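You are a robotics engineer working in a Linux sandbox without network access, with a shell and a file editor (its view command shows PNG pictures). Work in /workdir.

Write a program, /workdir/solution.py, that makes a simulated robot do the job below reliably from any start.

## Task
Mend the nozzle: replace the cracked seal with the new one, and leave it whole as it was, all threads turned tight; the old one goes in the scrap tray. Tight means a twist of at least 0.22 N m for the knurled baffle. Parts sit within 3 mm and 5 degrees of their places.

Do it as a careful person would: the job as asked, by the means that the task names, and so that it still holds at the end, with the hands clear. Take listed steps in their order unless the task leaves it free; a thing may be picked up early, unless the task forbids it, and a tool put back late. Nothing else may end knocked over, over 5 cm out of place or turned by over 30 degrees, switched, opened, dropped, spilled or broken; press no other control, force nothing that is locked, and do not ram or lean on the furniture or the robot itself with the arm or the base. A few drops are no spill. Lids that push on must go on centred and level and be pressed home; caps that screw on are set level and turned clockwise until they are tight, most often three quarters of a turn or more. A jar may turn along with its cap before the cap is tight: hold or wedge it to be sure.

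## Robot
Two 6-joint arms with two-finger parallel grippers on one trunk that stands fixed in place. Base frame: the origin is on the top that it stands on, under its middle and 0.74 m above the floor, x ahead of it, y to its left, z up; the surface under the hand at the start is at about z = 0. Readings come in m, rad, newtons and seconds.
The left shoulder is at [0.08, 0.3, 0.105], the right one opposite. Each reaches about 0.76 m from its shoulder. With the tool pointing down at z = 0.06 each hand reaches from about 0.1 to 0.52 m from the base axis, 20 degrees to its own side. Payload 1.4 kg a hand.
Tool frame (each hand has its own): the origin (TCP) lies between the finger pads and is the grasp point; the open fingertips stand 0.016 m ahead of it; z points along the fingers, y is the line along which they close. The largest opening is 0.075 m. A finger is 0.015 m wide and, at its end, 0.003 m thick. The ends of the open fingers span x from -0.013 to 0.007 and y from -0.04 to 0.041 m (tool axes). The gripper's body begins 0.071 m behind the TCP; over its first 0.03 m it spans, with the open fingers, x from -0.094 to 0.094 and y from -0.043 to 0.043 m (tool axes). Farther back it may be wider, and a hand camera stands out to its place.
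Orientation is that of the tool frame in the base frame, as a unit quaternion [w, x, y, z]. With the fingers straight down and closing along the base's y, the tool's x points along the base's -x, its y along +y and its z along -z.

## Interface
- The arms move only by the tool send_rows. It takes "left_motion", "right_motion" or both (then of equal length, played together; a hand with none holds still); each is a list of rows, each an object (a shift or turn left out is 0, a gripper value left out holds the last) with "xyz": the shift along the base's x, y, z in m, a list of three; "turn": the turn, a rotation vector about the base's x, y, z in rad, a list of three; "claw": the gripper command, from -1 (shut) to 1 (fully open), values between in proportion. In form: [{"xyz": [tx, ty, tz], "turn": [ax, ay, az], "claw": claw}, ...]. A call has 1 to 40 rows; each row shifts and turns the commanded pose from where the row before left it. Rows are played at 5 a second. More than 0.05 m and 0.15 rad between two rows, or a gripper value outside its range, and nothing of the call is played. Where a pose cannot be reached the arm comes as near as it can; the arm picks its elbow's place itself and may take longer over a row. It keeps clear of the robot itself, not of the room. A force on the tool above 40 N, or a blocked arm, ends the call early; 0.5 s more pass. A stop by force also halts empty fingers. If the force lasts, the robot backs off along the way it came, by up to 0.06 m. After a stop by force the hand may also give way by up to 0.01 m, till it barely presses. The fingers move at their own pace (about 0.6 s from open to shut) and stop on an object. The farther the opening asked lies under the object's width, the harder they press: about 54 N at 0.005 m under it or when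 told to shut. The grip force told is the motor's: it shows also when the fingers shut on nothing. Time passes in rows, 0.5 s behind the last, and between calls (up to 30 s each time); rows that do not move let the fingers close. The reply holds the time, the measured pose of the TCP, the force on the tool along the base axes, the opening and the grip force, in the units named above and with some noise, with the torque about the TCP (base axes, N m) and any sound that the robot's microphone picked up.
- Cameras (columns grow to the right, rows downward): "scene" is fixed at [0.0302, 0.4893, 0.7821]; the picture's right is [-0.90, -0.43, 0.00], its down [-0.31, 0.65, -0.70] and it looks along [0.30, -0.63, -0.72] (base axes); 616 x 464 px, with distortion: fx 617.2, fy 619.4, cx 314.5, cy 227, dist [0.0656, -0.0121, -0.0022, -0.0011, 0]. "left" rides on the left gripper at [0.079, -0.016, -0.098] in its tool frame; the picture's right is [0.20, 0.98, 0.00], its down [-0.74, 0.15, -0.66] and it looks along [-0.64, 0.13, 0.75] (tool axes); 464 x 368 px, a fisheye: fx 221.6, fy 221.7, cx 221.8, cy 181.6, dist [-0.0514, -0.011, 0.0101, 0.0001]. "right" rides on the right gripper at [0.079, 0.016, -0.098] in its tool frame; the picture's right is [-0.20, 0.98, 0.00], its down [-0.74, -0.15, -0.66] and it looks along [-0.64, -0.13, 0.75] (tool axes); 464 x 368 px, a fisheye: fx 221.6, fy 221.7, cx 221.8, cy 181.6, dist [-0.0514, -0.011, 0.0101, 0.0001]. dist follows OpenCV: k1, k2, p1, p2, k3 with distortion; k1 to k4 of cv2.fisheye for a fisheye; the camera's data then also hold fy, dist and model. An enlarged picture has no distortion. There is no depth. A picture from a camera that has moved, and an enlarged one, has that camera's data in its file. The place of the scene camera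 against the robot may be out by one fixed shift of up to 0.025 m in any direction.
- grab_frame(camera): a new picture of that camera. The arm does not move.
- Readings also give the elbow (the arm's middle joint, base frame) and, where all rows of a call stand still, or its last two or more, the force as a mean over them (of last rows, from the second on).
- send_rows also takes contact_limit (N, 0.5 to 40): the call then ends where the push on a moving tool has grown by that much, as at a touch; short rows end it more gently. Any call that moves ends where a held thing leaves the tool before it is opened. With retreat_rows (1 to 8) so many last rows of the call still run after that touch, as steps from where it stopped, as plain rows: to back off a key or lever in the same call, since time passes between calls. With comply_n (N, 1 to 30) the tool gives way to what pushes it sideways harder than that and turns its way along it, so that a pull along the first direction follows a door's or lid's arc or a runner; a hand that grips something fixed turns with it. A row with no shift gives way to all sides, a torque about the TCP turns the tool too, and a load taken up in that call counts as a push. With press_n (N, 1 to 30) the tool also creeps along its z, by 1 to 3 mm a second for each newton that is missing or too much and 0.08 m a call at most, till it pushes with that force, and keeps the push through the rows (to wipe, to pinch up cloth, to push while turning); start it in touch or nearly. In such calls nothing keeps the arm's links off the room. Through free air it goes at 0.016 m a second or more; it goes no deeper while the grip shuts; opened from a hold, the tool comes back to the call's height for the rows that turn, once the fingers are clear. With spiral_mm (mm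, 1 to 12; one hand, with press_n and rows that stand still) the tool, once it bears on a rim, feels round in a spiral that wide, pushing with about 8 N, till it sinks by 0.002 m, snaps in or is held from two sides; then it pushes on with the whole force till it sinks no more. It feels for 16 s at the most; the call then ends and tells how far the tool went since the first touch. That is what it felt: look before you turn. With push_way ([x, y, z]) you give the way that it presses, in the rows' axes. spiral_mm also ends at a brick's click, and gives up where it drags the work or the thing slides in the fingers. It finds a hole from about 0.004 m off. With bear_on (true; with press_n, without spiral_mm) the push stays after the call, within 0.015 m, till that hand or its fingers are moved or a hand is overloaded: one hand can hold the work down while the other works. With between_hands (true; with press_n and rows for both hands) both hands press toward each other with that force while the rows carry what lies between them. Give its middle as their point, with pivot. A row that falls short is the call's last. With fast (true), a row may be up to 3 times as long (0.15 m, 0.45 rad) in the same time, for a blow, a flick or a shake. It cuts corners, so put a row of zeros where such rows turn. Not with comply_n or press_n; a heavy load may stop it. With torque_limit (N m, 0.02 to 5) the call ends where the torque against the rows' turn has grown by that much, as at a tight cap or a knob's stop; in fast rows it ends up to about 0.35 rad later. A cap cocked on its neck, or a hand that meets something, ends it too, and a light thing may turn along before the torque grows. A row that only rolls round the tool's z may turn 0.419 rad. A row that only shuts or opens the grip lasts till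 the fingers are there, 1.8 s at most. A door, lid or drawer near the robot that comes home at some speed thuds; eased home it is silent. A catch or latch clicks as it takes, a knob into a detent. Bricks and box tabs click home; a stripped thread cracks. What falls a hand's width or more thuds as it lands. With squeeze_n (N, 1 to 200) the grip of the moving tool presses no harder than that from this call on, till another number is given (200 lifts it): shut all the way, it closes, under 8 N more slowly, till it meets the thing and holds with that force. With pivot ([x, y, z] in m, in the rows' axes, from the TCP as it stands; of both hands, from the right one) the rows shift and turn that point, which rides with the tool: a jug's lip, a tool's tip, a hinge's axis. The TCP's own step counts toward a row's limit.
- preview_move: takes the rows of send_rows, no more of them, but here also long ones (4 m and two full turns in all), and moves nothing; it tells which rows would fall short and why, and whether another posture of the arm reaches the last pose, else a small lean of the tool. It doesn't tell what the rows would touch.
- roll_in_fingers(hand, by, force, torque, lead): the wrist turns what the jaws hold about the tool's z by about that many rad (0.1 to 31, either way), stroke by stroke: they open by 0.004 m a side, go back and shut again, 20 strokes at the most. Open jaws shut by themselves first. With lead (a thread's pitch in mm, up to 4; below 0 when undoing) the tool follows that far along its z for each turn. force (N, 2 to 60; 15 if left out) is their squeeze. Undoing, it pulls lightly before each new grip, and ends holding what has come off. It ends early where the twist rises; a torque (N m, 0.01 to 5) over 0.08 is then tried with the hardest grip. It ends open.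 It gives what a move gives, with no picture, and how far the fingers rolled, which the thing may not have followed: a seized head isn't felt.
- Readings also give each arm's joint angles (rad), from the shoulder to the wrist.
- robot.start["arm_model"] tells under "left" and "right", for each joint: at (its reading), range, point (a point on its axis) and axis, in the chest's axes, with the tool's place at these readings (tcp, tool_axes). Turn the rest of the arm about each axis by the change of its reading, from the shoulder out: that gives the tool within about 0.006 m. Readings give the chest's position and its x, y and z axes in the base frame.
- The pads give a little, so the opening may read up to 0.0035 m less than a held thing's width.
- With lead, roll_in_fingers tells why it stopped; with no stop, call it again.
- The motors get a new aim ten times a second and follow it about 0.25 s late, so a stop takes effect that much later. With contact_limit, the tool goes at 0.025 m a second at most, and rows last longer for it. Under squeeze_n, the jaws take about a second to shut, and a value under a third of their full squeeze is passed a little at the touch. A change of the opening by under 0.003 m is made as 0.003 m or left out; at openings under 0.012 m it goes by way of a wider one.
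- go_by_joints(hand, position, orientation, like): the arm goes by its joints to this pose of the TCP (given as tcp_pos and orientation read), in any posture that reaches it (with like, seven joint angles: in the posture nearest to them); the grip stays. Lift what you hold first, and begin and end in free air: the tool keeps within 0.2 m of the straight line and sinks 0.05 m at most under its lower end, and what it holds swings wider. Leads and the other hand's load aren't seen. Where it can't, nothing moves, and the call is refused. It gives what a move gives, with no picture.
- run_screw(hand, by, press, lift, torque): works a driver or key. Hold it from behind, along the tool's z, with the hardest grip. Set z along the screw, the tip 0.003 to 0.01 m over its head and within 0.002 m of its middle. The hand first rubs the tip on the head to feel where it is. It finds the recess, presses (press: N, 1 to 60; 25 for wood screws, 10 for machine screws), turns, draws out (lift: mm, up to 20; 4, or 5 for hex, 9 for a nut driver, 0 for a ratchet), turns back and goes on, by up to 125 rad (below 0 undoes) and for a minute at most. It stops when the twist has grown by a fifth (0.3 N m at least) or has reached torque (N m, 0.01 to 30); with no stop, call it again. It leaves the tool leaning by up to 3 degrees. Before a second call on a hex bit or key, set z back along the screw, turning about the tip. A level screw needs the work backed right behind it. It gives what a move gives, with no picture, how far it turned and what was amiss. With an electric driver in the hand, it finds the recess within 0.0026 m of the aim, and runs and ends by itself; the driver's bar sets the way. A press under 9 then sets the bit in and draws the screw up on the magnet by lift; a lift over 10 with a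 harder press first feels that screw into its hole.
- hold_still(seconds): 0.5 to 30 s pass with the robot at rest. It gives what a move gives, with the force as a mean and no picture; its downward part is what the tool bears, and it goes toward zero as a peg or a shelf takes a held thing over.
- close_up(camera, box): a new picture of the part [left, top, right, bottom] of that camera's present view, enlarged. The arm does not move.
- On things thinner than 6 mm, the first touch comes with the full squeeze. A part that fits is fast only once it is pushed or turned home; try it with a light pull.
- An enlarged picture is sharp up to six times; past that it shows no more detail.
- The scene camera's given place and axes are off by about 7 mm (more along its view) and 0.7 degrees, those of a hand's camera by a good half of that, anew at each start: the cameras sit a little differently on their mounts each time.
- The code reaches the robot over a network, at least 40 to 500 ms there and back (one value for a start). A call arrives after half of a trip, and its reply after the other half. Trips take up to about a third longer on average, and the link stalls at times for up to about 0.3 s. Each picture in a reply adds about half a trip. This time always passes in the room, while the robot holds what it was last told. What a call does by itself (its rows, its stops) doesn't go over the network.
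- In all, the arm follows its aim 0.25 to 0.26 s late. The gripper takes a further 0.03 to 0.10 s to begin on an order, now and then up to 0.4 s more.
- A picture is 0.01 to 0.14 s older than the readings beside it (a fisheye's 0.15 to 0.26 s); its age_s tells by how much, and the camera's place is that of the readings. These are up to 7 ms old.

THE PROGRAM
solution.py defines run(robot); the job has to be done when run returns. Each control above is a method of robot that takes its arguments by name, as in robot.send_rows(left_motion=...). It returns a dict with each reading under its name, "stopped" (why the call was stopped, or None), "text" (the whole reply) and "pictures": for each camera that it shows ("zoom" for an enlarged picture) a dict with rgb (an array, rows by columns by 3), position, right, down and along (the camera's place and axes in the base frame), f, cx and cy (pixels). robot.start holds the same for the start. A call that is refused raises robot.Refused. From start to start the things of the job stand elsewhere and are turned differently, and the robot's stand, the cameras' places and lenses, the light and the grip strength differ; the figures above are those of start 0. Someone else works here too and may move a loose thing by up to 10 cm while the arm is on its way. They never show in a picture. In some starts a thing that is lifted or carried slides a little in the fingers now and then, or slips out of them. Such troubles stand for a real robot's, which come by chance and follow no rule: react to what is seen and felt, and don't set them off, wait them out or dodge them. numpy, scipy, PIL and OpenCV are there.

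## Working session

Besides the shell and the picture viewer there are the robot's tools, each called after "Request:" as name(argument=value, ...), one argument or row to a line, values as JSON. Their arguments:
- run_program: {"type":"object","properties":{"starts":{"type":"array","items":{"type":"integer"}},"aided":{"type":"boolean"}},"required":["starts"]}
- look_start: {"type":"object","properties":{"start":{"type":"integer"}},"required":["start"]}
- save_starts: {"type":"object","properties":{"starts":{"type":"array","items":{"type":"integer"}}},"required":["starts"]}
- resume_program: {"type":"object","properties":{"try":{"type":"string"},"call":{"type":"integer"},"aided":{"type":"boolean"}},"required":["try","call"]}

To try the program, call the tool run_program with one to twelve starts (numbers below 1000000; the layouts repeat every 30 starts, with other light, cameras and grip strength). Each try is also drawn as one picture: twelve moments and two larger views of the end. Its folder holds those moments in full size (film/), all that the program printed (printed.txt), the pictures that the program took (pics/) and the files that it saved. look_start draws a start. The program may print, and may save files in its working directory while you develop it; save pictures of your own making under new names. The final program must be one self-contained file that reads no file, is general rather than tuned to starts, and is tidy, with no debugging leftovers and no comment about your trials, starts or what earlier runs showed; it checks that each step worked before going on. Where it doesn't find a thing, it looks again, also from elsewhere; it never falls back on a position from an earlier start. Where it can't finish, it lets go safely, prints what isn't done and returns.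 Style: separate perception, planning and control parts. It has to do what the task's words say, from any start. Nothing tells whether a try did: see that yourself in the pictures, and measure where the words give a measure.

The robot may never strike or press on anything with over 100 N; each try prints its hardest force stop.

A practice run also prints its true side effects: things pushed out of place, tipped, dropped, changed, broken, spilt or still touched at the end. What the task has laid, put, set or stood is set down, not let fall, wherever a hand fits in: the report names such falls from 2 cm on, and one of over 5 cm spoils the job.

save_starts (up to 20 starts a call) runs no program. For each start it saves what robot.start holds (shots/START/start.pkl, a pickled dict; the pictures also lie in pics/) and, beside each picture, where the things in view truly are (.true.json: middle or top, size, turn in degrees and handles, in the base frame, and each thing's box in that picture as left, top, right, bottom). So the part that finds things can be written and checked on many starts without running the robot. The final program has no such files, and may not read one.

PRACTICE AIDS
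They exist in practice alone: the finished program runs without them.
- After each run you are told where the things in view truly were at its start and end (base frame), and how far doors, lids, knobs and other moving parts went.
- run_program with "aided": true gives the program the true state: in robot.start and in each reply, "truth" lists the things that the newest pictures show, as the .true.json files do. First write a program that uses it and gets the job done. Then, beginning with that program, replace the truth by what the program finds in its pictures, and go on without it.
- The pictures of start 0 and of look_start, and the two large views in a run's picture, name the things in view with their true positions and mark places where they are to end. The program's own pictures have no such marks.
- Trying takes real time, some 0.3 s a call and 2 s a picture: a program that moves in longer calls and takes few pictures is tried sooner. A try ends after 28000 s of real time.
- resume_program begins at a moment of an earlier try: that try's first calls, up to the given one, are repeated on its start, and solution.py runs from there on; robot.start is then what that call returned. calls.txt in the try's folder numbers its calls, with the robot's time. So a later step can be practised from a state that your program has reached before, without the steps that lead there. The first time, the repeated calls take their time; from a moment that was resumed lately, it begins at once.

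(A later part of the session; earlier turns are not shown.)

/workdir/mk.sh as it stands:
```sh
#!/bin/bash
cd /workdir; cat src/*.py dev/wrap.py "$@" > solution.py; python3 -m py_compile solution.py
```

Request:
run_program(
  starts=[102,103],
  aided=true,
)

```text
start 102: the program ran to its end; ended at 813 s after 450 calls; force stops 0; side effects: none; picture: runs/035_start102/film.png
truly, at the start (base frame, m): new seal middle [0.202, 0.129, 0.006], turned -68.0 degrees; flow ring middle [0.28, -0.065, 0.054], turned -90.0 degrees; pattern sleeve middle [0.28, -0.065, 0.078], turned -90.0 degrees; toothed ring middle [0.28, -0.065, 0.1], turned -90.0 degrees; knurled baffle middle [0.28, -0.065, 0.114], turned -90.0 degrees; cracked seal middle [0.28, -0.065, 0.042], turned -90.0 degrees; scrap tray top [0.285, -0.305, 0.004], turned -90.0 degrees; scrap tray middle [0.285, -0.305, 0.015], turned -90.0 degrees; leaflet middle [0.588, -0.103, 0.133], turned -97.0 degrees
truly, at the end (base frame, m): new seal middle [0.28, -0.065, 0.041], turned -22.0 degrees; flow ring middle [0.281, -0.065, 0.054], turned -89.0 degrees; pattern sleeve middle [0.28, -0.066, 0.078], turned -28.0 degrees; toothed ring middle [0.281, -0.066, 0.1], turned -88.0 degrees; knurled baffle middle [0.28, -0.065, 0.114], turned -144.0 degrees; cracked seal middle [0.284, -0.312, 0.01], turned -135.0 degrees; scrap tray top [0.284, -0.311, 0.004], turned -90.0 degrees; scrap tray middle [0.284, -0.311, 0.015], turned -90.0 degrees; leaflet middle [0.588, -0.103, 0.133], turned -97.0 degrees; gauge rest middle [0.325, 0.8, 0.01], turned -90.0 degrees
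Trying to put on the pattern sleeve: the pattern sleeve is no longer where it was.
The nozzle is mended.
breakaway [0.06 0.35 0.56 0.72 0.67 0.62 0.52 0.48 0.39 0.33 0.26 0.08 0.15 0.38 0.5  0.59]
calls 450 pics 81 sim 813 cpu 120

start 103: the program ran to its end; ended at 719 s after 366 calls; force stops 0; side effects: none; picture: runs/035_start103/film.png
truly, at the start (base frame, m): new seal middle [0.231, 0.076, 0.006], turned 169.0 degrees; flow ring middle [0.23, -0.065, 0.054], turned -90.0 degrees; pattern sleeve middle [0.23, -0.065, 0.078], turned -90.0 degrees; toothed ring middle [0.23, -0.065, 0.1], turned -90.0 degrees; knurled baffle middle [0.23, -0.065, 0.114], turned -90.0 degrees; cracked seal middle [0.23, -0.065, 0.042], turned -90.0 degrees; scrap tray top [0.235, -0.305, 0.004], turned -90.0 degrees; scrap tray middle [0.235, -0.305, 0.015], turned -90.0 degrees; leaflet middle [0.528, 0.061, 0.133], turned -102.0 degrees
truly, at the end (base frame, m): new seal middle [0.23, -0.065, 0.042], turned -138.0 degrees; flow ring middle [0.23, -0.064, 0.054], turned -91.0 degrees; pattern sleeve middle [0.23, -0.064, 0.078], turned -89.0 degrees; toothed ring middle [0.23, -0.064, 0.1], turned -90.0 degrees; knurled baffle middle [0.23, -0.065, 0.114], turned -166.0 degrees; cracked seal middle [0.233, -0.314, 0.01], turned -144.0 degrees; scrap tray top [0.234, -0.31, 0.004], turned -90.0 degrees; scrap tray middle [0.234, -0.31, 0.015], turned -90.0 degrees; leaflet middle [0.528, 0.061, 0.133], turned -102.0 degrees; gauge rest middle [0.275, 0.8, 0.01], turned -90.0 degrees
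The nozzle is mended.
breakaway [0.07 0.34 0.39 0.29 0.25 0.21 0.05 0.09 0.32 0.44 0.54 0.66 0.65 0.65 0.49 0.5 ]
calls 366 pics 74 sim 719 cpu 84
```

```bash
cd /workdir && for s in 102 103; do awk '/== tighten/{f=1} f' runs/035_start$s/dev.txt | grep -v "fit #\|held" | cut -c1-175 | head -48; done
```

```text
[313  574.6] == tighten knurled baffle
[313  574.6] == put_on knurled baffle
[321  599.9] short 1.0  p[279.1 -66.9 131.3] tilt[-0.2 -0.2] yaw 46.7 f[0.3 0.8 1.3] tq[-0.03 -0.01 -0.03] gap 54.9 gf 0.0
[324  605.5] grip       p[281.7 -62.6 129.2] tilt[-0.2  0.1] yaw 156.6 f[3.9 4.1 2. ] tq[-0.17  0.22  0.  ] gap 36.1 gf 28.6
[325  612.5] turn       p[  0.2  -0.8 128.1] tilt[-0.8 -0.6] yaw -60.1 f[2.9 3.6 0.2] tq[ 0.25 -0.41  0.08] gap 35.8 gf 26.0
[328  619.5] grip       p[282.3 -62.6 130.5] tilt[-0.5 -0.4] yaw 155.0 f[2.1 3.8 3.5] tq[-0.05  0.12 -0.06] gap 35.8 gf 28.6
[329  626.9] turn       p[ -1.3   0.6 128.1] tilt[-0.9 -0.1] yaw -59.6 f[1.4 0.3 0.3] tq[ 0.4  -0.49  0.04] gap 35.6 gf 26.0
[333  633.5] grip       p[281.8 -64.6 129.1] tilt[-0.6  0.1] yaw 70.0 f[4.3 4.5 1. ] tq[-0.1   0.16 -0.03] gap 36.1 gf 41.0
[334  634.5] turn       p[ -0.8  -1.  128.5] tilt[-0.8 -0.2] yaw 68.7 f[-5.  -5.9 -1.7] tq[0.08 0.02 0.07] gap 36.1 gf 40.2
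[335  635.6] turn       p[ -1.   -0.9 128.5] tilt[-0.7  0. ] yaw 66.8 f[4.5 3.5 0.8] tq[-0.05  0.28  0.09] gap 36.1 gf 41.1
[336  636.6] turn       p[ -0.9  -1.1 128.4] tilt[-0.8 -0. ] yaw 64.5 f[-4.8 -6.5 -1.5] tq[0.12 0.02 0.09] gap 36.1 gf 40.6
[337  637.7] turn       p[ -1.6  -0.3 128.3] tilt[-0.6 -0. ] yaw 62.6 f[-1.6 -2.8  0.4] tq[0.05 0.32 0.05] gap 36.1 gf 41.2
[338  638.7] turn       p[ -1.1  -1.2 128.4] tilt[-0.7 -0. ] yaw 59.7 f[-1.7 -2.5  0.2] tq[0.   0.14 0.1 ] gap 36.1 gf 41.0
[339  639.8] turn       p[ -1.3  -0.7 128.4] tilt[-0.6  0.1] yaw 57.6 f[-4.2 -4.2 -0.3] tq[-0.01  0.24  0.05] gap 36.1 gf 40.7
[340  640.8] turn       p[ -1.3  -0.7 128.5] tilt[-0.7 -0.2] yaw 55.5 f[-0.8 -1.9  0. ] tq[0.14 0.14 0.09] gap 36.1 gf 40.8
[341  641.8]    nip False [0.   0.03 0.05]
[344  647.6] grip       p[283.  -63.5 129.4] tilt[-0.4  0.3] yaw 156.2 f[ 2.9  3.  -0.1] tq[-0.23  0.11 -0.05] gap 36.4 gf 29.1
[345  654.5] turn       p[ -1.1   0.9 127.7] tilt[-0.7 -0.3] yaw -60.0 f[ 1.3  0.7 -0.5] tq[ 0.16 -0.44  0.08] gap 36.4 gf 29.1
[351  663.2] grip       p[280.8 -64.8 129.5] tilt[-0.5  0.2] yaw 70.1 f[ 0.3 -0.8 -0.7] tq[-0.01 -0.01 -0.03] gap 35.6 gf 40.2
[352  664.3] turn       p[ -1.5  -1.5 129.2] tilt[-0.3  0.1] yaw 69.1 f[-1.4 -2.1  0.1] tq[-0.08  0.2   0.06] gap 35.6 gf 40.9
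[353  665.3] turn       p[ -1.1  -1.9 129.1] tilt[-0.4  0.2] yaw 66.7 f[-2.5 -2.3  0.2] tq[-0.06  0.2   0.1 ] gap 35.6 gf 40.4
[354  666.4] turn       p[ -1.1  -2.1 129.2] tilt[-0.4  0.2] yaw 64.5 f[-4.6 -5.1 -0.6] tq[-0.11  0.06  0.08] gap 35.6 gf 40.7
[355  667.4] turn       p[ -1.6  -1.6 129.3] tilt[-0.4  0.1] yaw 62.3 f[-4.5 -6.2 -0.6] tq[0.12 0.   0.06] gap 35.6 gf 40.9
[356  668.5] turn       p[ -1.4  -1.9 129.1] tilt[-0.4  0.2] yaw 59.9 f[-0.9 -1.8 -1. ] tq[-0.03  0.2   0.1 ] gap 35.6 gf 40.4
[357  669.5] turn       p[ -1.3  -1.9 129.1] tilt[-0.3  0.2] yaw 57.5 f[-0.4 -0.5 -0.2] tq[-0.03  0.11  0.07] gap 35.6 gf 40.7
[358  670.5] turn       p[ -1.8  -1.4 129. ] tilt[-0.3  0.2] yaw 55.3 f[-4.9 -5.7 -0.5] tq[0.1  0.01 0.05] gap 35.6 gf 40.5
[359  671.6]    nip False [-0.04  0.02  0.03]
[361  676.1] grip       p[282.6 -63.  128.2] tilt[-0.9 -0.1] yaw 155.1 f[-0.4 -1.2  0.1] tq[-0.01 -0.02 -0.06] gap 36.4 gf 29.1
[362  683.6] turn       p[ -1.    0.9 127.3] tilt[-0.7 -0.7] yaw -59.9 f[ 2.   2.  -0.1] tq[ 0.26 -0.39  0.08] gap 36.4 gf 29.2
[366  690.2] grip       p[280.9 -65.2 129.6] tilt[-0.6 -0.3] yaw 70.1 f[2.8 2.9 0.8] tq[-0.13 -0.08 -0.06] gap 36.4 gf 40.8
[367  691.2] turn       p[ -1.3  -2.1 129.2] tilt[-0.6 -0.3] yaw 69.1 f[2.3 3.1 0.8] tq[-0.11  0.08  0.12] gap 36.4 gf 40.8
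[368  692.3] turn       p[ -1.3  -2.1 129.1] tilt[-0.5 -0.2] yaw 67.0 f[1.2 1.5 0.1] tq[-0.12  0.09  0.11] gap 36.4 gf 41.3
[369  693.3] turn       p[ -1.5  -1.8 129. ] tilt[-0.4 -0.1] yaw 64.9 f[-1.7 -2.7 -0.5] tq[-0.05  0.15  0.13] gap 36.4 gf 41.1
[370  694.4] turn       p[ -1.6  -2.  128.9] tilt[-0.6 -0.2] yaw 62.4 f[-2.2 -1.9  0.1] tq[-0.08  0.13  0.08] gap 36.4 gf 41.0
[371  695.4] turn       p[ -1.5  -2.  128.9] tilt[-0.7 -0.3] yaw 60.0 f[-1.9 -0.5 -0.7] tq[-0.05 -0.03  0.07] gap 36.4 gf 40.3
[372  696.5] turn       p[ -1.6  -1.8 128.9] tilt[-0.7 -0.2] yaw 57.8 f[-0.9 -2.4 -0.6] tq[-0.03  0.14  0.09] gap 36.4 gf 40.7
[373  697.5] turn       p[ -1.5  -1.8 128.8] tilt[-0.6 -0.1] yaw 55.4 f[-0.5  1.3  1.1] tq[-0.21 -0.1   0.08] gap 36.4 gf 40.7
[374  698.5]    nip False [-0.02  0.    0.05]
[376  703.2] grip       p[283.  -63.4 129.6] tilt[-0.5 -0. ] yaw 154.9 f[-1.8 -2.1 -1. ] tq[ 0.1  -0.13  0.06] gap 35.6 gf 29.7
[377  710.3] turn       p[ -1.8   1.5 127.5] tilt[-0.3 -0.4] yaw -59.9 f[1.6 1.4 0.1] tq[ 0.33 -0.42  0.11] gap 35.6 gf 30.3
[381  716.9] grip       p[280.3 -64.4 130. ] tilt[-0.7  0. ] yaw 70.4 f[-3.9 -5.5 -1.6] tq[ 0.09 -0.02 -0.07] gap 36.4 gf 41.7
[382  717.9] turn       p[ -1.7  -1.3 129.6] tilt[-0.8 -0.3] yaw 69.3 f[-3.7 -6.9 -0.8] tq[0.09 0.06 0.06] gap 36.4 gf 42.0
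[383  718.9] turn       p[ -1.3  -1.8 129.7] tilt[-0.8 -0.1] yaw 67.2 f[-2.4 -3.8 -1. ] tq[-0.08  0.17  0.12] gap 36.4 gf 41.8
[384  720.1] turn       p[ -1.5  -1.5 129.9] tilt[-0.6 -0.2] yaw 64.5 f[5.  4.1 1.6] tq[0.04 0.31 0.05] gap 36.4 gf 41.4
[385  721.1] turn       p[ -1.8  -1.4 129.4] tilt[-0.9 -0.4] yaw 62.5 f[-5.1 -6.3 -1.3] tq[0.11 0.02 0.08] gap 36.4 gf 41.9
[386  722.2] turn       p[ -1.8  -1.5 129.4] tilt[-0.8 -0.3] yaw 60.3 f[ 0.8 -1.8  0.7] tq[0.   0.25 0.07] gap 36.4 gf 41.5
[387  723.2] turn       p[ -2.   -1.3 129.4] tilt[-0.7 -0.2] yaw 58.1 f[3.7 3.2 0.7] tq[0.   0.24 0.11] gap 36.4 gf 41.8
[388  724.4] turn       p[ -2.1  -1.4 129.2] tilt[-0.4 -0. ] yaw 55.6 f[-0.5 -2.7  0.1] tq[-0.02  0.24  0.06] gap 36.4 gf 41.5
[283  525.8] == tighten knurled baffle
[283  525.8] == put_on knurled baffle
[291  550.1] short 1.6  p[230.9 -65.7 133.3] tilt[-0.  -0.3] yaw 53.5 f[1.9 1.7 1.7] tq[-0.08  0.02  0.01] gap 55.4 gf 0.0
[294  556.1] grip       p[233.2 -65.5 131.3] tilt[-0.6 -0.5] yaw 163.3 f[1.9 1.7 1.6] tq[ 0.06  0.05 -0.07] gap 35.7 gf 28.7
[295  563.5] turn       p[ -1.9   2.6 130.1] tilt[-1.4 -1.6] yaw -52.6 f[0.7 1.7 0.8] tq[ 0.3  -0.41  0.11] gap 35.7 gf 28.2
[298  570.6] grip       p[233.1 -66.  132. ] tilt[-0.7 -1.3] yaw 161.9 f[-0.7 -0.6 -0.5] tq[-0.06 -0.06 -0.11] gap 36.0 gf 28.3
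[299  577.8] turn       p[ -1.2   1.4 130.1] tilt[-1.7 -1.6] yaw -52.5 f[0.6 0.6 1.3] tq[ 0.33 -0.45  0.11] gap 35.7 gf 26.7
[303  586.2] grip       p[233.4 -66.1 130.7] tilt[-0.3 -0.6] yaw 162.7 f[1.5 2.5 1. ] tq[-0.14  0.02 -0.05] gap 36.1 gf 28.9
[304  593.4] turn       p[ -1.3   1.4 129.2] tilt[-1.6 -1.4] yaw -52.5 f[ 1.6 -0.5  1.6] tq[ 0.33 -0.41  0.08] gap 35.7 gf 26.6
[310  603.7] grip       p[233.6 -66.7 129.7] tilt[-0.3 -0. ] yaw 162.9 f[1.6 5.1 1.8] tq[-0.21  0.07 -0.09] gap 35.6 gf 29.4
[311  610.8] turn       p[ -1.6   2.2 127.9] tilt[-1.5 -1.3] yaw -52.7 f[0.8 0.7 1.2] tq[ 0.31 -0.51  0.08] gap 35.7 gf 30.0
[314  618.0] grip       p[232.5 -65.5 128.4] tilt[-0.8 -1.3] yaw 161.7 f[0.7 1.2 0.9] tq[-0.08 -0.05 -0.03] gap 35.7 gf 28.1
[315  625.0] turn       p[ -1.4   1.9 127.7] tilt[-1.6 -1.7] yaw -52.5 f[ 1.7  0.7 -0.1] tq[ 0.37 -0.41  0.1 ] gap 35.7 gf 29.6
[319  633.1] grip       p[233.5 -66.4 128.6] tilt[-0.6 -0.9] yaw 163.0 f[0.2 1.9 1. ] tq[-0.09 -0.01 -0.07] gap 36.1 gf 28.3
[320  640.2] turn       p[ -1.1   1.3 127. ] tilt[-1.8 -1.6] yaw -52.5 f[1.4 0.8 2. ] tq[ 0.35 -0.46  0.06] gap 35.7 gf 29.9
[325  649.7] grip       p[233.6 -66.5 127.1] tilt[-0.4 -0.5] yaw 163.1 f[-0.9 -0.3 -0.4] tq[-0.09 -0.01 -0.07] gap 36.0 gf 29.3
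[326  656.8]    stop send_rows {'fast': False, 'torque_limit': 0.2} ['stopped in row 31 (right hand): the torque grew by the amoun'] z 0.1276 f [-3.1, -3.8, 0.8] gap 0.036
[326  656.8] turn       p[ -2.2   1.9 125.9] tilt[-1.3 -1.4] yaw -42.1 f[-3.1 -3.8  0.8] tq[ 0.1  -0.04 -0.05] gap 36.0 gf 28.7 stopped in row 31 (right hand): the torque grew
[329  662.4] grip       p[231.5 -64.8 125.9] tilt[-0.9 -0.2] yaw 77.0 f[2.8 3.9 0.1] tq[-0.08 -0.03 -0.06] gap 35.7 gf 40.9
[330  663.5] turn       p[ -0.2   0.9 125.6] tilt[-0.9 -0.2] yaw 76.6 f[1.  0.9 0.2] tq[ 0.   -0.05  0.16] gap 35.7 gf 40.9
[331  664.6] turn       p[  0.2   0.7 125.5] tilt[-0.9 -0.2] yaw 76.4 f[-2.4 -2.9  0.1] tq[ 0.07 -0.01  0.51] gap 35.7 gf 40.4
[332  665.7] turn       p[  0.3   1.  125.5] tilt[-0.9 -0.2] yaw 75.5 f[-4.7 -5.1 -0.9] tq[ 0.   -0.12  0.74] gap 35.7 gf 40.6
[333  666.8]    nip True [-0.01  0.01  0.04]
[335  668.8] == scrap cracked seal
[338  677.3] == withdraw
[338  677.3] == get_clear
[346  694.6] short -0.2 p[230.6 -66.3 125.4] tilt[-0.2  0. ] yaw 53.9 f[2.8 2.7 2.1] tq[-0.04  0.04  0.06] gap 54.7 gf 0.1
[348  697.9] grip       p[230.7 -66.4 125.4] tilt[0.2 0.1] yaw 36.9 f[2.1 3.6 0. ] tq[-0.21  0.02  0.11] gap 36.3 gf 46.7
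```

```bash
cd /workdir && cat tmp/p.py && ./mk.sh tmp/p.py dev/t7.py
```

```text
RATE=0.3; SEED=0
```

Request:
run_program(
  starts=[113,114,115,116,117,118,119,120,121,122,123,125],
  aided=true,
)

```text
start 113: the program ran to its end; ended at 810 s after 444 calls; force stops 0; side effects: none; picture: runs/036_start113/film.png
truly, at the start (base frame, m): new seal middle [0.207, 0.0, 0.006], turned 138.0 degrees; flow ring middle [0.23, -0.115, 0.054], turned -90.0 degrees; pattern sleeve middle [0.23, -0.115, 0.078], turned -90.0 degrees; toothed ring middle [0.23, -0.115, 0.1], turned -90.0 degrees; knurled baffle middle [0.23, -0.115, 0.114], turned -90.0 degrees; scrap tray top [0.235, -0.355, 0.004], turned -90.0 degrees; scrap tray middle [0.235, -0.355, 0.015], turned -90.0 degrees; leaflet middle [0.522, -0.079, 0.133], turned -94.0 degrees
truly, at the end (base frame, m): new seal middle [0.23, -0.115, 0.041], turned -174.0 degrees; flow ring middle [0.231, -0.115, 0.054], turned 75.0 degrees; pattern sleeve middle [0.229, -0.114, 0.078], turned -89.0 degrees; toothed ring middle [0.23, -0.115, 0.1], turned -88.0 degrees; knurled baffle middle [0.23, -0.115, 0.114], turned -141.0 degrees; cracked seal middle [0.234, -0.356, 0.01], turned -137.0 degrees; scrap tray top [0.235, -0.355, 0.004], turned -90.0 degrees; scrap tray middle [0.235, -0.355, 0.015], turned -90.0 degrees; leaflet middle [0.522, -0.079, 0.133], turned -94.0 degrees
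Trying to take off the flow ring: the flow ring is not between the fingers.
Trying to put on the flow ring: the flow ring is not between the fingers.
The nozzle is mended.
calls 444 pics 93 sim 810 cpu 105

start 114: the program ran to its end; ended at 542 s after 260 calls; force stops 0; side effects: nz worn on the floor; nz worn was dropped, not set down; picture: runs/036_start114/film.png
truly, at the start (base frame, m): new seal middle [0.369, -0.045, 0.006], turned -143.0 degrees; flow ring middle [0.315, -0.131, 0.054], turned -45.0 degrees; pattern sleeve middle [0.315, -0.131, 0.078], turned -45.0 degrees; toothed ring middle [0.315, -0.131, 0.1], turned -45.0 degrees; knurled baffle middle [0.315, -0.131, 0.114], turned -45.0 degrees; cracked seal middle [0.315, -0.131, 0.042], turned -45.0 degrees; scrap tray top [0.488, -0.297, 0.004], turned -45.0 degrees; scrap tray middle [0.488, -0.297, 0.015], turned -45.0 degrees; leaflet middle [0.492, 0.085, 0.133], turned -34.0 degrees
truly, at the end (base frame, m): new seal middle [0.369, -0.045, 0.006], turned -143.0 degrees; flow ring middle [0.255, -0.241, 0.008], turned -80.0 degrees; pattern sleeve middle [0.212, -0.042, 0.016], turned -22.0 degrees; toothed ring middle [0.34, -0.275, 0.006], turned -85.0 degrees; knurled baffle middle [0.287, 0.009, 0.008], turned -59.0 degrees; scrap tray top [0.488, -0.297, 0.004], turned -45.0 degrees; scrap tray middle [0.488, -0.297, 0.015], turned -45.0 degrees; leaflet middle [0.492, 0.085, 0.133], turned -34.0 degrees
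Trying to put the cracked seal in the scrap tray: the cracked seal is not between the fingers.
Trying to put the cracked seal in the scrap tray: the fingers did not get hold of the cracked seal.
Trying to put the cracked seal in the scrap tray: the fingers did not get hold of the cracked seal.
Trying to put the cracked seal in the scrap tray: the cracked seal is not on the stem.
Trying to put the cracked seal in the scrap tray: the cracked seal is not on the stem.
Trying to put the cracked seal in the scrap tray: the cracked seal is not on the stem.
Trying to put the cracked seal in the scrap tray: the fingers did not get hold of the cracked seal.
Trying to put the cracked seal in the scrap tray: the fingers did not get hold of the cracked seal.
Stopped: no way was found to put the cracked seal in the scrap tray. Not done: put the cracked seal in the scrap tray; put on the new seal; put on the flow ring; put on the pattern sleeve; put on the toothed ring; put on the knurled baffle; turn the baffle tight; see that the cracked seal is still in the tray.
The hand could not be drawn back: the arm was stopped on its way.
calls 260 pics 60 sim 542 cpu 69

start 115: the program ran to its end; ended at 638 s after 303 calls; force stops 0; side effects: none; picture: runs/036_start115/film.png
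truly, at the start (base frame, m): new seal middle [0.331, -0.258, 0.006], turned -111.0 degrees; flow ring middle [0.315, -0.131, 0.054], turned -45.0 degrees; pattern sleeve middle [0.315, -0.131, 0.078], turned -45.0 degrees; toothed ring middle [0.315, -0.131, 0.1], turned -45.0 degrees; knurled baffle middle [0.315, -0.131, 0.114], turned -45.0 degrees; cracked seal middle [0.315, -0.131, 0.042], turned -45.0 degrees; scrap tray top [0.488, -0.297, 0.004], turned -45.0 degrees; scrap tray middle [0.488, -0.297, 0.015], turned -45.0 degrees; leaflet middle [0.598, 0.048, 0.133], turned -44.0 degrees
truly, at the end (base frame, m): new seal middle [0.331, -0.258, 0.006], turned -111.0 degrees; flow ring middle [0.315, -0.131, 0.054], turned -45.0 degrees; pattern sleeve middle [0.315, -0.131, 0.078], turned -45.0 degrees; toothed ring middle [0.315, -0.131, 0.1], turned -45.0 degrees; knurled baffle middle [0.101, -0.333, 0.018], turned 80.0 degrees; cracked seal middle [0.315, -0.131, 0.041], turned -45.0 degrees; scrap tray top [0.488, -0.297, 0.004], turned -45.0 degrees; scrap tray middle [0.488, -0.297, 0.015], turned -45.0 degrees
Trying to take off the knurled baffle: the knurled baffle is not between the fingers.
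Trying to take off the knurled baffle: the knurled baffle was not found.
Trying to take off the knurled baffle: the knurled baffle was not found.
Trying to take off the knurled baffle: the knurled baffle was not found.
Trying to take off the knurled baffle: the knurled baffle was not found.
Trying to take off the knurled baffle: the knurled baffle was not found.
Trying to take off the knurled baffle: the knurled baffle was not found.
Trying to take off the knurled baffle: the knurled baffle was not found.
Stopped: no way was found to take off the knurled baffle. Not done: take off the knurled baffle; take off the toothed ring; take off the pattern sleeve; take off the flow ring; put the cracked seal in the scrap tray; put on the new seal; put on the flow ring; put on the pattern sleeve; put on the toothed ring; put on the knurled baffle; turn the baffle tight; see that the cracked seal is still in the tray.
calls 303 pics 102 sim 638 cpu 123

start 116: the program ran to its end; ended at 696 s after 338 calls; force stops 0; side effects: nz sleeve on the floor; picture: runs/036_start116/film.png
truly, at the start (base frame, m): new seal middle [0.34, 0.04, 0.006], turned 38.0 degrees; flow ring middle [0.23, -0.115, 0.054], turned -90.0 degrees; pattern sleeve middle [0.23, -0.115, 0.078], turned -90.0 degrees; toothed ring middle [0.23, -0.115, 0.1], turned -90.0 degrees; knurled baffle middle [0.23, -0.115, 0.114], turned -90.0 degrees; cracked seal middle [0.23, -0.115, 0.042], turned -90.0 degrees; scrap tray top [0.235, -0.355, 0.004], turned -90.0 degrees; scrap tray middle [0.235, -0.355, 0.015], turned -90.0 degrees; leaflet middle [0.558, -0.031, 0.133], turned -89.0 degrees
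truly, at the end (base frame, m): new seal middle [0.34, 0.04, 0.006], turned 38.0 degrees; flow ring middle [0.23, -0.115, 0.055], turned -90.0 degrees; toothed ring middle [0.254, 0.022, 0.006], turned -75.0 degrees; knurled baffle middle [0.349, -0.132, 0.008], turned -136.0 degrees; cracked seal middle [0.23, -0.115, 0.042], turned -90.0 degrees; scrap tray top [0.235, -0.355, 0.004], turned -90.0 degrees; scrap tray middle [0.235, -0.355, 0.015], turned -90.0 degrees; leaflet middle [0.558, -0.031, 0.133], turned -89.0 degrees
Trying to take off the pattern sleeve: the pattern sleeve is not between the fingers.
Trying to take off the pattern sleeve: the pattern sleeve was not found.
Trying to take off the pattern sleeve: the pattern sleeve was not found.
Trying to take off the pattern sleeve: the pattern sleeve was not found.
Trying to take off the pattern sleeve: the pattern sleeve was not found.
Trying to take off the pattern sleeve: the pattern sleeve was not found.
Trying to take off the pattern sleeve: the pattern sleeve was not found.
Trying to take off the pattern sleeve: the pattern sleeve was not found.
Stopped: no way was found to take off the pattern sleeve. Not done: take off the pattern sleeve; take off the flow ring; put the cracked seal in the scrap tray; put on the new seal; put on the flow ring; put on the pattern sleeve; put on the toothed ring; put on the knurled baffle; turn the baffle tight; see that the cracked seal is still in the tray.
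calls 338 pics 108 sim 696 cpu 122

start 117: the program ran to its end; ended at 782 s after 379 calls; force stops 0; side effects: none; picture: runs/036_start117/film.png
truly, at the start (base frame, m): new seal middle [0.243, 0.051, 0.006], turned 12.0 degrees; flow ring middle [0.28, -0.165, 0.054], turned -90.0 degrees; pattern sleeve middle [0.28, -0.165, 0.078], turned -90.0 degrees; toothed ring middle [0.28, -0.165, 0.1], turned -90.0 degrees; knurled baffle middle [0.28, -0.165, 0.114], turned -90.0 degrees; cracked seal middle [0.28, -0.165, 0.042], turned -90.0 degrees; scrap tray top [0.285, -0.405, 0.004], turned -90.0 degrees; scrap tray middle [0.285, -0.405, 0.015], turned -90.0 degrees; leaflet middle [0.529, -0.086, 0.133], turned -106.0 degrees; gauge rest middle [0.325, 0.7, 0.01], turned -90.0 degrees
truly, at the end (base frame, m): new seal middle [0.28, -0.165, 0.041], turned 44.0 degrees; flow ring middle [0.281, -0.166, 0.054], turned -89.0 degrees; pattern sleeve middle [0.28, -0.166, 0.078], turned 4.0 degrees; toothed ring middle [0.28, -0.166, 0.1], turned -90.0 degrees; knurled baffle middle [0.28, -0.165, 0.114], turned -92.0 degrees; cracked seal middle [0.282, -0.412, 0.01], turned -121.0 degrees; scrap tray top [0.284, -0.411, 0.004], turned -90.0 degrees; scrap tray middle [0.284, -0.411, 0.015], turned -90.0 degrees; leaflet middle [0.529, -0.086, 0.133], turned -106.0 degrees; gauge rest middle [0.325, 0.7, 0.01], turned -90.0 degrees
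Trying to take off the pattern sleeve: the pattern sleeve is not between the fingers.
Trying to put on the knurled baffle: the knurled baffle is no longer where it was.
The nozzle is mended.
calls 379 pics 86 sim 782 cpu 91

start 118: the program ran to its end; ended at 797 s after 387 calls; force stops 0; side effects: none; picture: runs/036_start118/film.png
truly, at the start (base frame, m): new seal middle [0.148, -0.171, 0.006], turned 47.0 degrees; flow ring middle [0.23, -0.115, 0.054], turned -90.0 degrees; pattern sleeve middle [0.23, -0.115, 0.078], turned -90.0 degrees; toothed ring middle [0.23, -0.115, 0.1], turned -90.0 degrees; knurled baffle middle [0.23, -0.115, 0.114], turned -90.0 degrees; cracked seal middle [0.23, -0.115, 0.042], turned -90.0 degrees; scrap tray top [0.235, -0.355, 0.004], turned -90.0 degrees; leaflet middle [0.437, -0.238, 0.133], turned -81.0 degrees; scrap tray middle [0.235, -0.355, 0.015], turned -90.0 degrees
truly, at the end (base frame, m): new seal middle [0.229, -0.115, 0.041], turned 95.0 degrees; flow ring middle [0.23, -0.116, 0.054], turned -35.0 degrees; pattern sleeve middle [0.229, -0.115, 0.078], turned -87.0 degrees; toothed ring middle [0.23, -0.115, 0.1], turned -87.0 degrees; knurled baffle middle [0.23, -0.115, 0.114], turned -149.0 degrees; cracked seal middle [0.232, -0.363, 0.01], turned -135.0 degrees; scrap tray top [0.234, -0.362, 0.004], turned -90.0 degrees; scrap tray middle [0.234, -0.362, 0.015], turned -90.0 degrees; leaflet middle [0.437, -0.238, 0.133], turned -81.0 degrees
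Trying to put on the flow ring: the flow ring is no longer where it was.
The nozzle is mended.
calls 387 pics 90 sim 797 cpu 88

start 119: the program ran to its end; ended at 700 s after 375 calls; force stops 0; side effects: none; picture: runs/036_start119/film.png
truly, at the start (base frame, m): new seal middle [0.304, 0.012, 0.006], turned -11.0 degrees; flow ring middle [0.23, -0.115, 0.054], turned -90.0 degrees; pattern sleeve middle [0.23, -0.115, 0.078], turned -90.0 degrees; toothed ring middle [0.23, -0.115, 0.1], turned -90.0 degrees; knurled baffle middle [0.23, -0.115, 0.114], turned -90.0 degrees; cracked seal middle [0.23, -0.115, 0.042], turned -90.0 degrees; scrap tray top [0.235, -0.355, 0.004], turned -90.0 degrees; scrap tray middle [0.235, -0.355, 0.015], turned -90.0 degrees; leaflet middle [0.516, -0.011, 0.133], turned -85.0 degrees
truly, at the end (base frame, m): new seal middle [0.23, -0.115, 0.041], turned 36.0 degrees; flow ring middle [0.231, -0.116, 0.054], turned -90.0 degrees; pattern sleeve middle [0.231, -0.116, 0.078], turned -89.0 degrees; toothed ring middle [0.23, -0.116, 0.1], turned -147.0 degrees; knurled baffle middle [0.23, -0.115, 0.114], turned -154.0 degrees; cracked seal middle [0.232, -0.363, 0.01], turned -136.0 degrees; scrap tray top [0.234, -0.363, 0.004], turned -90.0 degrees; scrap tray middle [0.234, -0.363, 0.015], turned -90.0 degrees; leaflet middle [0.516, -0.011, 0.133], turned -85.0 degrees
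Trying to take off the toothed ring: the toothed ring is not between the fingers.
Trying to put on the flow ring: the flow ring is no longer where it was.
The nozzle is mended.
calls 375 pics 86 sim 700 cpu 81

start 120: the program ran to its end; ended at 688 s after 299 calls; force stops 0; side effects: none; picture: runs/036_start120/film.png
truly, at the start (base frame, m): new seal middle [0.266, 0.113, 0.006], turned -42.0 degrees; flow ring middle [0.28, -0.065, 0.054], turned -90.0 degrees; pattern sleeve middle [0.28, -0.065, 0.078], turned -90.0 degrees; toothed ring middle [0.28, -0.065, 0.1], turned -90.0 degrees; knurled baffle middle [0.28, -0.065, 0.114], turned -90.0 degrees; cracked seal middle [0.28, -0.065, 0.042], turned -90.0 degrees; scrap tray top [0.285, -0.305, 0.004], turned -90.0 degrees; scrap tray middle [0.285, -0.305, 0.015], turned -90.0 degrees; leaflet middle [0.526, -0.042, 0.133], turned -109.0 degrees
truly, at the end (base frame, m): new seal middle [0.266, 0.113, 0.006], turned -42.0 degrees; flow ring middle [0.28, -0.065, 0.054], turned -90.0 degrees; pattern sleeve middle [0.28, -0.065, 0.078], turned -90.0 degrees; toothed ring middle [0.28, -0.065, 0.1], turned -90.0 degrees; knurled baffle middle [0.081, -0.046, 0.008], turned 99.0 degrees; cracked seal middle [0.28, -0.065, 0.041], turned -90.0 degrees; scrap tray top [0.285, -0.305, 0.004], turned -90.0 degrees; scrap tray middle [0.285, -0.305, 0.015], turned -90.0 degrees; leaflet middle [0.526, -0.042, 0.133], turned -109.0 degrees; gauge rest middle [0.325, 0.8, 0.01], turned -90.0 degrees
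Trying to take off the knurled baffle: the knurled baffle is not between the fingers.
Trying to take off the knurled baffle: the knurled baffle was not found.
Trying to take off the knurled baffle: the knurled baffle was not found.
Trying to take off the knurled baffle: the knurled baffle was not found.
Trying to take off the knurled baffle: the knurled baffle was not found.
Trying to take off the knurled baffle: the knurled baffle was not found.
Trying to take off the knurled baffle: the knurled baffle was not found.
Trying to take off the knurled baffle: the knurled baffle was not found.
Stopped: no way was found to take off the knurled baffle. Not done: take off the knurled baffle; take off the toothed ring; take off the pattern sleeve; take off the flow ring; put the cracked seal in the scrap tray; put on the new seal; put on the flow ring; put on the pattern sleeve; put on the toothed ring; put on the knurled baffle; turn the baffle tight; see that the cracked seal is still in the tray.
calls 299 pics 100 sim 688 cpu 109

start 121: the program ran to its end; ended at 893 s after 421 calls; force stops 0; side effects: none; picture: runs/036_start121/film.png
truly, at the start (base frame, m): new seal middle [0.228, -0.201, 0.006], turned 118.0 degrees; flow ring middle [0.315, -0.131, 0.054], turned -45.0 degrees; pattern sleeve middle [0.315, -0.131, 0.078], turned -45.0 degrees; toothed ring middle [0.315, -0.131, 0.1], turned -45.0 degrees; knurled baffle middle [0.315, -0.131, 0.114], turned -45.0 degrees; cracked seal middle [0.315, -0.131, 0.042], turned -45.0 degrees; scrap tray top [0.488, -0.297, 0.004], turned -45.0 degrees; scrap tray middle [0.488, -0.297, 0.015], turned -45.0 degrees; leaflet middle [0.479, 0.11, 0.133], turned -60.0 degrees
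truly, at the end (base frame, m): new seal middle [0.315, -0.13, 0.042], turned 153.0 degrees; flow ring middle [0.315, -0.131, 0.054], turned -41.0 degrees; pattern sleeve middle [0.315, -0.131, 0.078], turned -43.0 degrees; toothed ring middle [0.315, -0.132, 0.1], turned -43.0 degrees; knurled baffle middle [0.315, -0.131, 0.114], turned -178.0 degrees; cracked seal middle [0.487, -0.298, 0.01], turned -48.0 degrees; scrap tray top [0.488, -0.297, 0.004], turned -45.0 degrees; scrap tray middle [0.488, -0.297, 0.015], turned -45.0 degrees
Trying to put on the knurled baffle: the knurled baffle is not between the fingers.
The nozzle is mended.
calls 421 pics 88 sim 892 cpu 91

start 122: the program ran to its end; ended at 806 s after 446 calls; force stops 0; side effects: none; picture: runs/036_start122/film.png
truly, at the start (base frame, m): new seal middle [0.267, 0.148, 0.006], turned -107.0 degrees; flow ring middle [0.28, -0.065, 0.054], turned -90.0 degrees; pattern sleeve middle [0.28, -0.065, 0.078], turned -90.0 degrees; toothed ring middle [0.28, -0.065, 0.1], turned -90.0 degrees; knurled baffle middle [0.28, -0.065, 0.114], turned -90.0 degrees; cracked seal middle [0.28, -0.065, 0.042], turned -90.0 degrees; scrap tray top [0.285, -0.305, 0.004], turned -90.0 degrees; scrap tray middle [0.285, -0.305, 0.015], turned -90.0 degrees; leaflet middle [0.501, 0.031, 0.133], turned -101.0 degrees
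truly, at the end (base frame, m): new seal middle [0.279, -0.065, 0.041], turned -60.0 degrees; flow ring middle [0.281, -0.066, 0.054], turned -61.0 degrees; pattern sleeve middle [0.28, -0.066, 0.078], turned -89.0 degrees; toothed ring middle [0.28, -0.066, 0.1], turned -89.0 degrees; knurled baffle middle [0.28, -0.065, 0.114], turned -165.0 degrees; cracked seal middle [0.285, -0.314, 0.01], turned -135.0 degrees; scrap tray top [0.284, -0.312, 0.004], turned -90.0 degrees; scrap tray middle [0.284, -0.312, 0.015], turned -90.0 degrees; gauge rest middle [0.325, 0.8, 0.01], turned -90.0 degrees; leaflet middle [0.501, 0.031, 0.133], turned -101.0 degrees
Trying to take off the flow ring: the flow ring is not between the fingers.
Trying to take off the flow ring: the flow ring is no longer where it was.
Trying to put on the flow ring: the flow ring is no longer where it was.
The nozzle is mended.
calls 446 pics 108 sim 806 cpu 127

start 123: the program ran to its end; ended at 748 s after 398 calls; force stops 0; side effects: none; picture: runs/036_start123/film.png
truly, at the start (base frame, m): new seal middle [0.161, 0.118, 0.006], turned 2.0 degrees; flow ring middle [0.315, -0.131, 0.054], turned -45.0 degrees; pattern sleeve middle [0.315, -0.131, 0.078], turned -45.0 degrees; toothed ring middle [0.315, -0.131, 0.1], turned -45.0 degrees; knurled baffle middle [0.315, -0.131, 0.114], turned -45.0 degrees; cracked seal middle [0.315, -0.131, 0.042], turned -45.0 degrees; scrap tray top [0.488, -0.297, 0.004], turned -45.0 degrees; scrap tray middle [0.488, -0.297, 0.015], turned -45.0 degrees; leaflet middle [0.476, -0.007, 0.133], turned -43.0 degrees
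truly, at the end (base frame, m): new seal middle [0.315, -0.13, 0.041], turned 38.0 degrees; flow ring middle [0.315, -0.13, 0.054], turned -44.0 degrees; pattern sleeve middle [0.314, -0.13, 0.078], turned -44.0 degrees; toothed ring middle [0.314, -0.131, 0.1], turned -100.0 degrees; knurled baffle middle [0.315, -0.131, 0.114], turned -108.0 degrees; cracked seal middle [0.487, -0.298, 0.01], turned -47.0 degrees; scrap tray top [0.488, -0.297, 0.004], turned -45.0 degrees; scrap tray middle [0.488, -0.297, 0.015], turned -45.0 degrees; leaflet middle [0.476, -0.007, 0.133], turned -43.0 degrees
Trying to put on the new seal: the new seal is not between the fingers.
Trying to put on the toothed ring: the toothed ring is no longer where it was.
The nozzle is mended.
calls 398 pics 96 sim 748 cpu 90

start 125: the program ran to its end; ended at 718 s after 379 calls; force stops 0; side effects: none; picture: runs/036_start125/film.png
truly, at the start (base frame, m): new seal middle [0.262, 0.13, 0.006], turned 153.0 degrees; flow ring middle [0.23, -0.115, 0.054], turned -90.0 degrees; pattern sleeve middle [0.23, -0.115, 0.078], turned -90.0 degrees; toothed ring middle [0.23, -0.115, 0.1], turned -90.0 degrees; knurled baffle middle [0.23, -0.115, 0.114], turned -90.0 degrees; cracked seal middle [0.23, -0.115, 0.042], turned -90.0 degrees; scrap tray top [0.235, -0.355, 0.004], turned -90.0 degrees; scrap tray middle [0.235, -0.355, 0.015], turned -90.0 degrees; leaflet middle [0.542, -0.044, 0.133], turned -81.0 degrees
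truly, at the end (base frame, m): new seal middle [0.23, -0.114, 0.041], turned -160.0 degrees; flow ring middle [0.231, -0.116, 0.054], turned -89.0 degrees; pattern sleeve middle [0.231, -0.115, 0.078], turned -89.0 degrees; toothed ring middle [0.23, -0.115, 0.1], turned -96.0 degrees; knurled baffle middle [0.23, -0.115, 0.114], turned -153.0 degrees; cracked seal middle [0.231, -0.363, 0.01], turned -136.0 degrees; scrap tray top [0.233, -0.362, 0.004], turned -90.0 degrees; scrap tray middle [0.233, -0.362, 0.015], turned -90.0 degrees; gauge rest middle [0.275, 0.75, 0.01], turned -90.0 degrees; leaflet middle [0.542, -0.044, 0.133], turned -81.0 degrees
Trying to take off the toothed ring: the toothed ring is not between the fingers.
Trying to put on the new seal: the new seal is no longer where it was.
The nozzle is mended.
calls 379 pics 86 sim 718 cpu 89
```

```bash
cd /workdir && grep -h ">>>>" runs/036_*/dev.txt | wc -l; for s in 114 115 116 120; do grep -h ">>>>" runs/036_start$s/dev.txt; done; awk '/== scrap/{f=1} f' runs/036_start114/dev.txt | cut -c1-190 | head -90
```

```text
21
[162  336.2] >>>> dropped ('cracked seal', 'put the cracked seal in the scrap tray')
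[ 83  196.4] >>>> dropped ('knurled baffle', 'take off the knurled baffle')
[118  253.4] >>>> dropped ('pattern sleeve', 'take off the pattern sleeve')
[ 79  196.1] >>>> dropped ('knurled baffle', 'take off the knurled baffle')
[147  309.6] == scrap cracked seal
[150  314.1]    fit #30 scrap tray 0.95 [ 486.7 -298.6   -0.6] tilt[0.2 0.5] yaw 133 T1 true[ 488. -297.    0.] yaw -45.0 tilt 0
[150  314.1] == take_off cracked seal
[153  320.5]    fit #31 nozzle 0.83 [ 312.1 -125.8    1.1] tilt[0.1 0.1] yaw -47 T0 
[153  320.5]    fit #31 cracked seal 0.73 [ 312.2 -125.6   37.4] tilt[-0.4 -0.2] yaw -47 T0 true[ 315. -131.   36.] yaw -45.0 tilt 0
[155  323.2]    fit #32 nozzle 0.86 [ 309.1 -125.9    0.9] tilt[0.1 0. ] yaw -47 T0 
[156  325.6] short 0.9  p[ 309.6 -126.8   56.2] tilt[0.2 0.2] yaw 34.5 f[ 0.1 -0.6  2.1] tq[ 0.03  0.03 -0.04] gap 62.7 gf 0.0
[158  329.5] grip       p[ 308.9 -127.4   55.8] tilt[ 0.2 -0.2] yaw 35.5 f[4.3 2.9 6.1] tq[ 0.1   0.25 -0.09] gap 43.9 gf 14.3
[160  332.9]    fit #33 cracked seal 0.89 [ 309.7 -126.6  120.6] tilt[ 0.5 -0.1] yaw 35 T0 true[ 313. -132.  119.] yaw -44.0 tilt 0
[160  332.9]    held [  0.    0.1 -18.4] tilt[ 0.1 -0.5] yaw -1
[162  336.2]    text ['heard: thud, thud']
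[162  336.2] >>>> dropped ('cracked seal', 'put the cracked seal in the scrap tray')
[163  342.5] !! scrap the cracked seal is not between the fingers gap 0.0
[163  342.5] == get_clear cracked seal
[165  345.0] == scrap cracked seal
[168  350.9]    fit #34 scrap tray 0.87 [ 487.3 -297.1   -1.4] tilt[-0.1  0.4] yaw 133 T0 true[ 488. -297.    0.] yaw -45.0 tilt 0
[171  356.6]    fit #36 nozzle 0.64 [ 312.1 -125.9    1.2] tilt[0. 0.] yaw -47 T0 
[171  356.6]    fit #36 cracked seal 0.48 [ 311.2 -126.3   33.6] tilt[-1.1 -0.4] yaw -47 T1 true[ 546.  163. -740.] yaw 171.0 tilt 180
[171  356.6] == take_off cracked seal
[174  361.9]    fit #37 nozzle 0.64 [ 312.2 -126.7    1.4] tilt[-0.  0.] yaw -47 T0 
[174  361.9]    fit #37 cracked seal 0.47 [ 311.4 -127.2   33.6] tilt[-1.2 -0.4] yaw -47 T1 true[ 546.  163. -740.] yaw 171.0 tilt 180
[176  366.9]    fit #38 nozzle 0.72 [ 310.5 -127.2    0.9] tilt[ 0. -0.] yaw -47 T0 
[177  369.3] short 1.0  p[ 307.5 -129.2   55.8] tilt[ 0.2 -0.1] yaw 34.8 f[4.9 2.6 6.2] tq[ 0.01  0.11 -0.05] gap 63.2 gf 0.1
[182  378.8] !! take_off the fingers did not get hold of the cracked seal gap 0.0298
[182  378.8] == get_clear cracked seal
[184  383.8] == scrap cracked seal
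[187  389.3]    fit #39 scrap tray 0.94 [ 487.1 -297.9   -0.7] tilt[0.4 0.4] yaw 133 T1 true[ 488. -297.    0.] yaw -45.0 tilt 0
[187  389.3] == take_off cracked seal
[190  395.7]    fit #40 nozzle 0.61 [ 311.8 -125.6    1.1] tilt[ 0.1 -0. ] yaw -47 T0 
[190  395.7]    fit #40 cracked seal 0.48 [ 310.7 -126.1   33.9] tilt[-1.2 -0.5] yaw -47 T1 true[ 546.  163. -740.] yaw 171.0 tilt 180
[192  400.7]    fit #41 nozzle 0.70 [ 309.9 -127.2    0.9] tilt[ 0.2 -0. ] yaw -47 T0 
[193  403.2] short 1.2  p[ 307.9 -129.4   56.1] tilt[-0.4 -0.2] yaw 34.5 f[1.4 1.  4.7] tq[ 0.02  0.1  -0.06] gap 62.9 gf 0.1
[198  414.4] !! take_off the fingers did not get hold of the cracked seal gap 0.0299
[198  414.4] == get_clear cracked seal
[200  419.3] == scrap cracked seal
[203  424.7]    fit #42 scrap tray 0.87 [ 487.1 -296.7   -0.6] tilt[0.5 0.3] yaw 133 T1 true[ 488. -297.    0.] yaw -45.0 tilt 0
[203  424.7] == take_off cracked seal
[206  430.9]    fit #43 nozzle 0.62 [ 312.6 -126.5    1.2] tilt[0. 0.] yaw -47 T0 
[206  430.9]    fit #43 cracked seal 0.43 [ 310.1 -127.2   36.8] tilt[-0.  -0.4] yaw -47 T0 true[ 546.  163. -740.] yaw 171.0 tilt 180
[206  430.9] !! take_off the cracked seal is not on the stem gap 0.0629
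[206  430.9] == get_clear cracked seal
[208  435.8] == scrap cracked seal
[211  441.2]    fit #44 scrap tray 0.90 [ 486.6 -297.5   -0.6] tilt[0.5 0.5] yaw 133 T1 true[ 488. -297.    0.] yaw -45.0 tilt 0
[214  447.0]    fit #46 nozzle 0.62 [ 311.9 -125.6    0.8] tilt[ 0.1 -0. ] yaw -47 T0 
[214  447.0]    fit #46 cracked seal 0.50 [ 311.1 -126.1   33. ] tilt[-0.8 -0.5] yaw -47 T1 true[ 546.  163. -740.] yaw 171.0 tilt 180
[214  447.0] == take_off cracked seal
[217  452.2]    fit #47 nozzle 0.62 [ 312.4 -125.8    1.2] tilt[-0.  -0.1] yaw -47 T0 
[217  452.2]    fit #47 cracked seal 0.39 [ 311.6 -126.2   38.5] tilt[ 0.  -0.1] yaw -47 T0 true[ 546.  163. -740.] yaw 171.0 tilt 180
[217  452.2] !! take_off the cracked seal is not on the stem gap 0.0629
[217  452.2] == get_clear cracked seal
[219  456.9] == scrap cracked seal
[222  462.3]    fit #48 scrap tray 0.93 [ 486.9 -297.3   -0.5] tilt[0.1 0.5] yaw 133 T1 true[ 488. -297.    0.] yaw -45.0 tilt 0
[225  467.9]    fit #50 nozzle 0.63 [ 312.  -124.8    1. ] tilt[ 0.1 -0.1] yaw -47 T0 
[225  467.9]    fit #50 cracked seal 0.50 [ 311.2 -125.4   33.3] tilt[-1.  -0.5] yaw -47 T1 true[ 546.  163. -740.] yaw 171.0 tilt 180
[225  467.9] == take_off cracked seal
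[228  472.8]    fit #51 nozzle 0.62 [ 311.7 -125.3    1.4] tilt[ 0. -0.] yaw -47 T0 
[228  472.8]    fit #51 cracked seal 0.41 [ 310.8 -125.8   38.9] tilt[ 0.1 -0.1] yaw -47 T0 true[ 546.  163. -740.] yaw 171.0 tilt 180
[228  472.8] !! take_off the cracked seal is not on the stem gap 0.0629
[228  472.8] == get_clear cracked seal
[230  477.6] == scrap cracked seal
[233  482.9]    fit #52 scrap tray 0.97 [ 486.7 -297.9   -0.8] tilt[0.2 0.6] yaw 133 T1 true[ 488. -297.    0.] yaw -45.0 tilt 0
[236  488.5]    fit #54 nozzle 0.62 [ 312.4 -126.     0.9] tilt[0. 0.] yaw -47 T0 
[236  488.5]    fit #54 cracked seal 0.47 [ 311.4 -126.5   34. ] tilt[-1.2 -0.4] yaw -47 T1 true[ 546.  163. -740.] yaw 171.0 tilt 180
[236  488.5] == take_off cracked seal
[239  493.4]    fit #55 nozzle 0.62 [ 312.  -125.2    1.4] tilt[-0. -0.] yaw -47 T0 
[239  493.4]    fit #55 cracked seal 0.49 [ 311.2 -125.7   33.5] tilt[-1.  -0.4] yaw -47 T1 true[ 546.  163. -740.] yaw 171.0 tilt 180
[241  498.1]    fit #56 nozzle 0.71 [ 308.7 -126.1    0.7] tilt[0.2 0. ] yaw -47 T0 
[242  500.5] short 0.9  p[ 308.  -125.9   55.6] tilt[0. 0.] yaw 34.9 f[2.4 0.3 6.2] tq[-0.01  0.09 -0.03] gap 62.9 gf 0.4
[243  504.5] !! take_off the fingers did not get hold of the cracked seal gap 0.0296
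[243  504.5] == get_clear cracked seal
[245  509.9] == scrap cracked seal
[248  515.3]    fit #57 scrap tray 0.92 [ 486.9 -297.6   -0.8] tilt[0.2 0.4] yaw 133 T0 true[ 488. -297.    0.] yaw -45.0 tilt 0
[248  515.3] == take_off cracked seal
[251  521.5]    fit #58 nozzle 0.63 [ 311.8 -125.1    0.8] tilt[ 0.1 -0. ] yaw -47 T0 
[251  521.5]    fit #58 cracked seal 0.46 [ 310.7 -125.7   34.8] tilt[-1.3 -0.5] yaw -47 T1 true[ 546.  163. -740.] yaw 171.0 tilt 180
[253  526.4]    fit #59 nozzle 0.69 [ 309.6 -125.4    1. ] tilt[ 0.1 -0.1] yaw -47 T0 
[254  528.7] short 0.8  p[ 306.8 -126.9   55.7] tilt[-0.3 -0.2] yaw 34.9 f[4.5 2.3 6.8] tq[-0.01  0.07 -0.08] gap 62.8 gf 0.4
[259  537.0] !! take_off the fingers did not get hold of the cracked seal gap 0.0298
[259  537.0] == withdraw
[259  537.0] == get_clear
[260  541.6]    stop send_rows {'fast': False} ['stopped in row 14 (right hand): the held thing left the tool'] z 0.1382 f [0.9, 0.0, 1.1] gap 0.0
[260  541.6] !! get_clear the arm was stopped on its way gap 0.0
```

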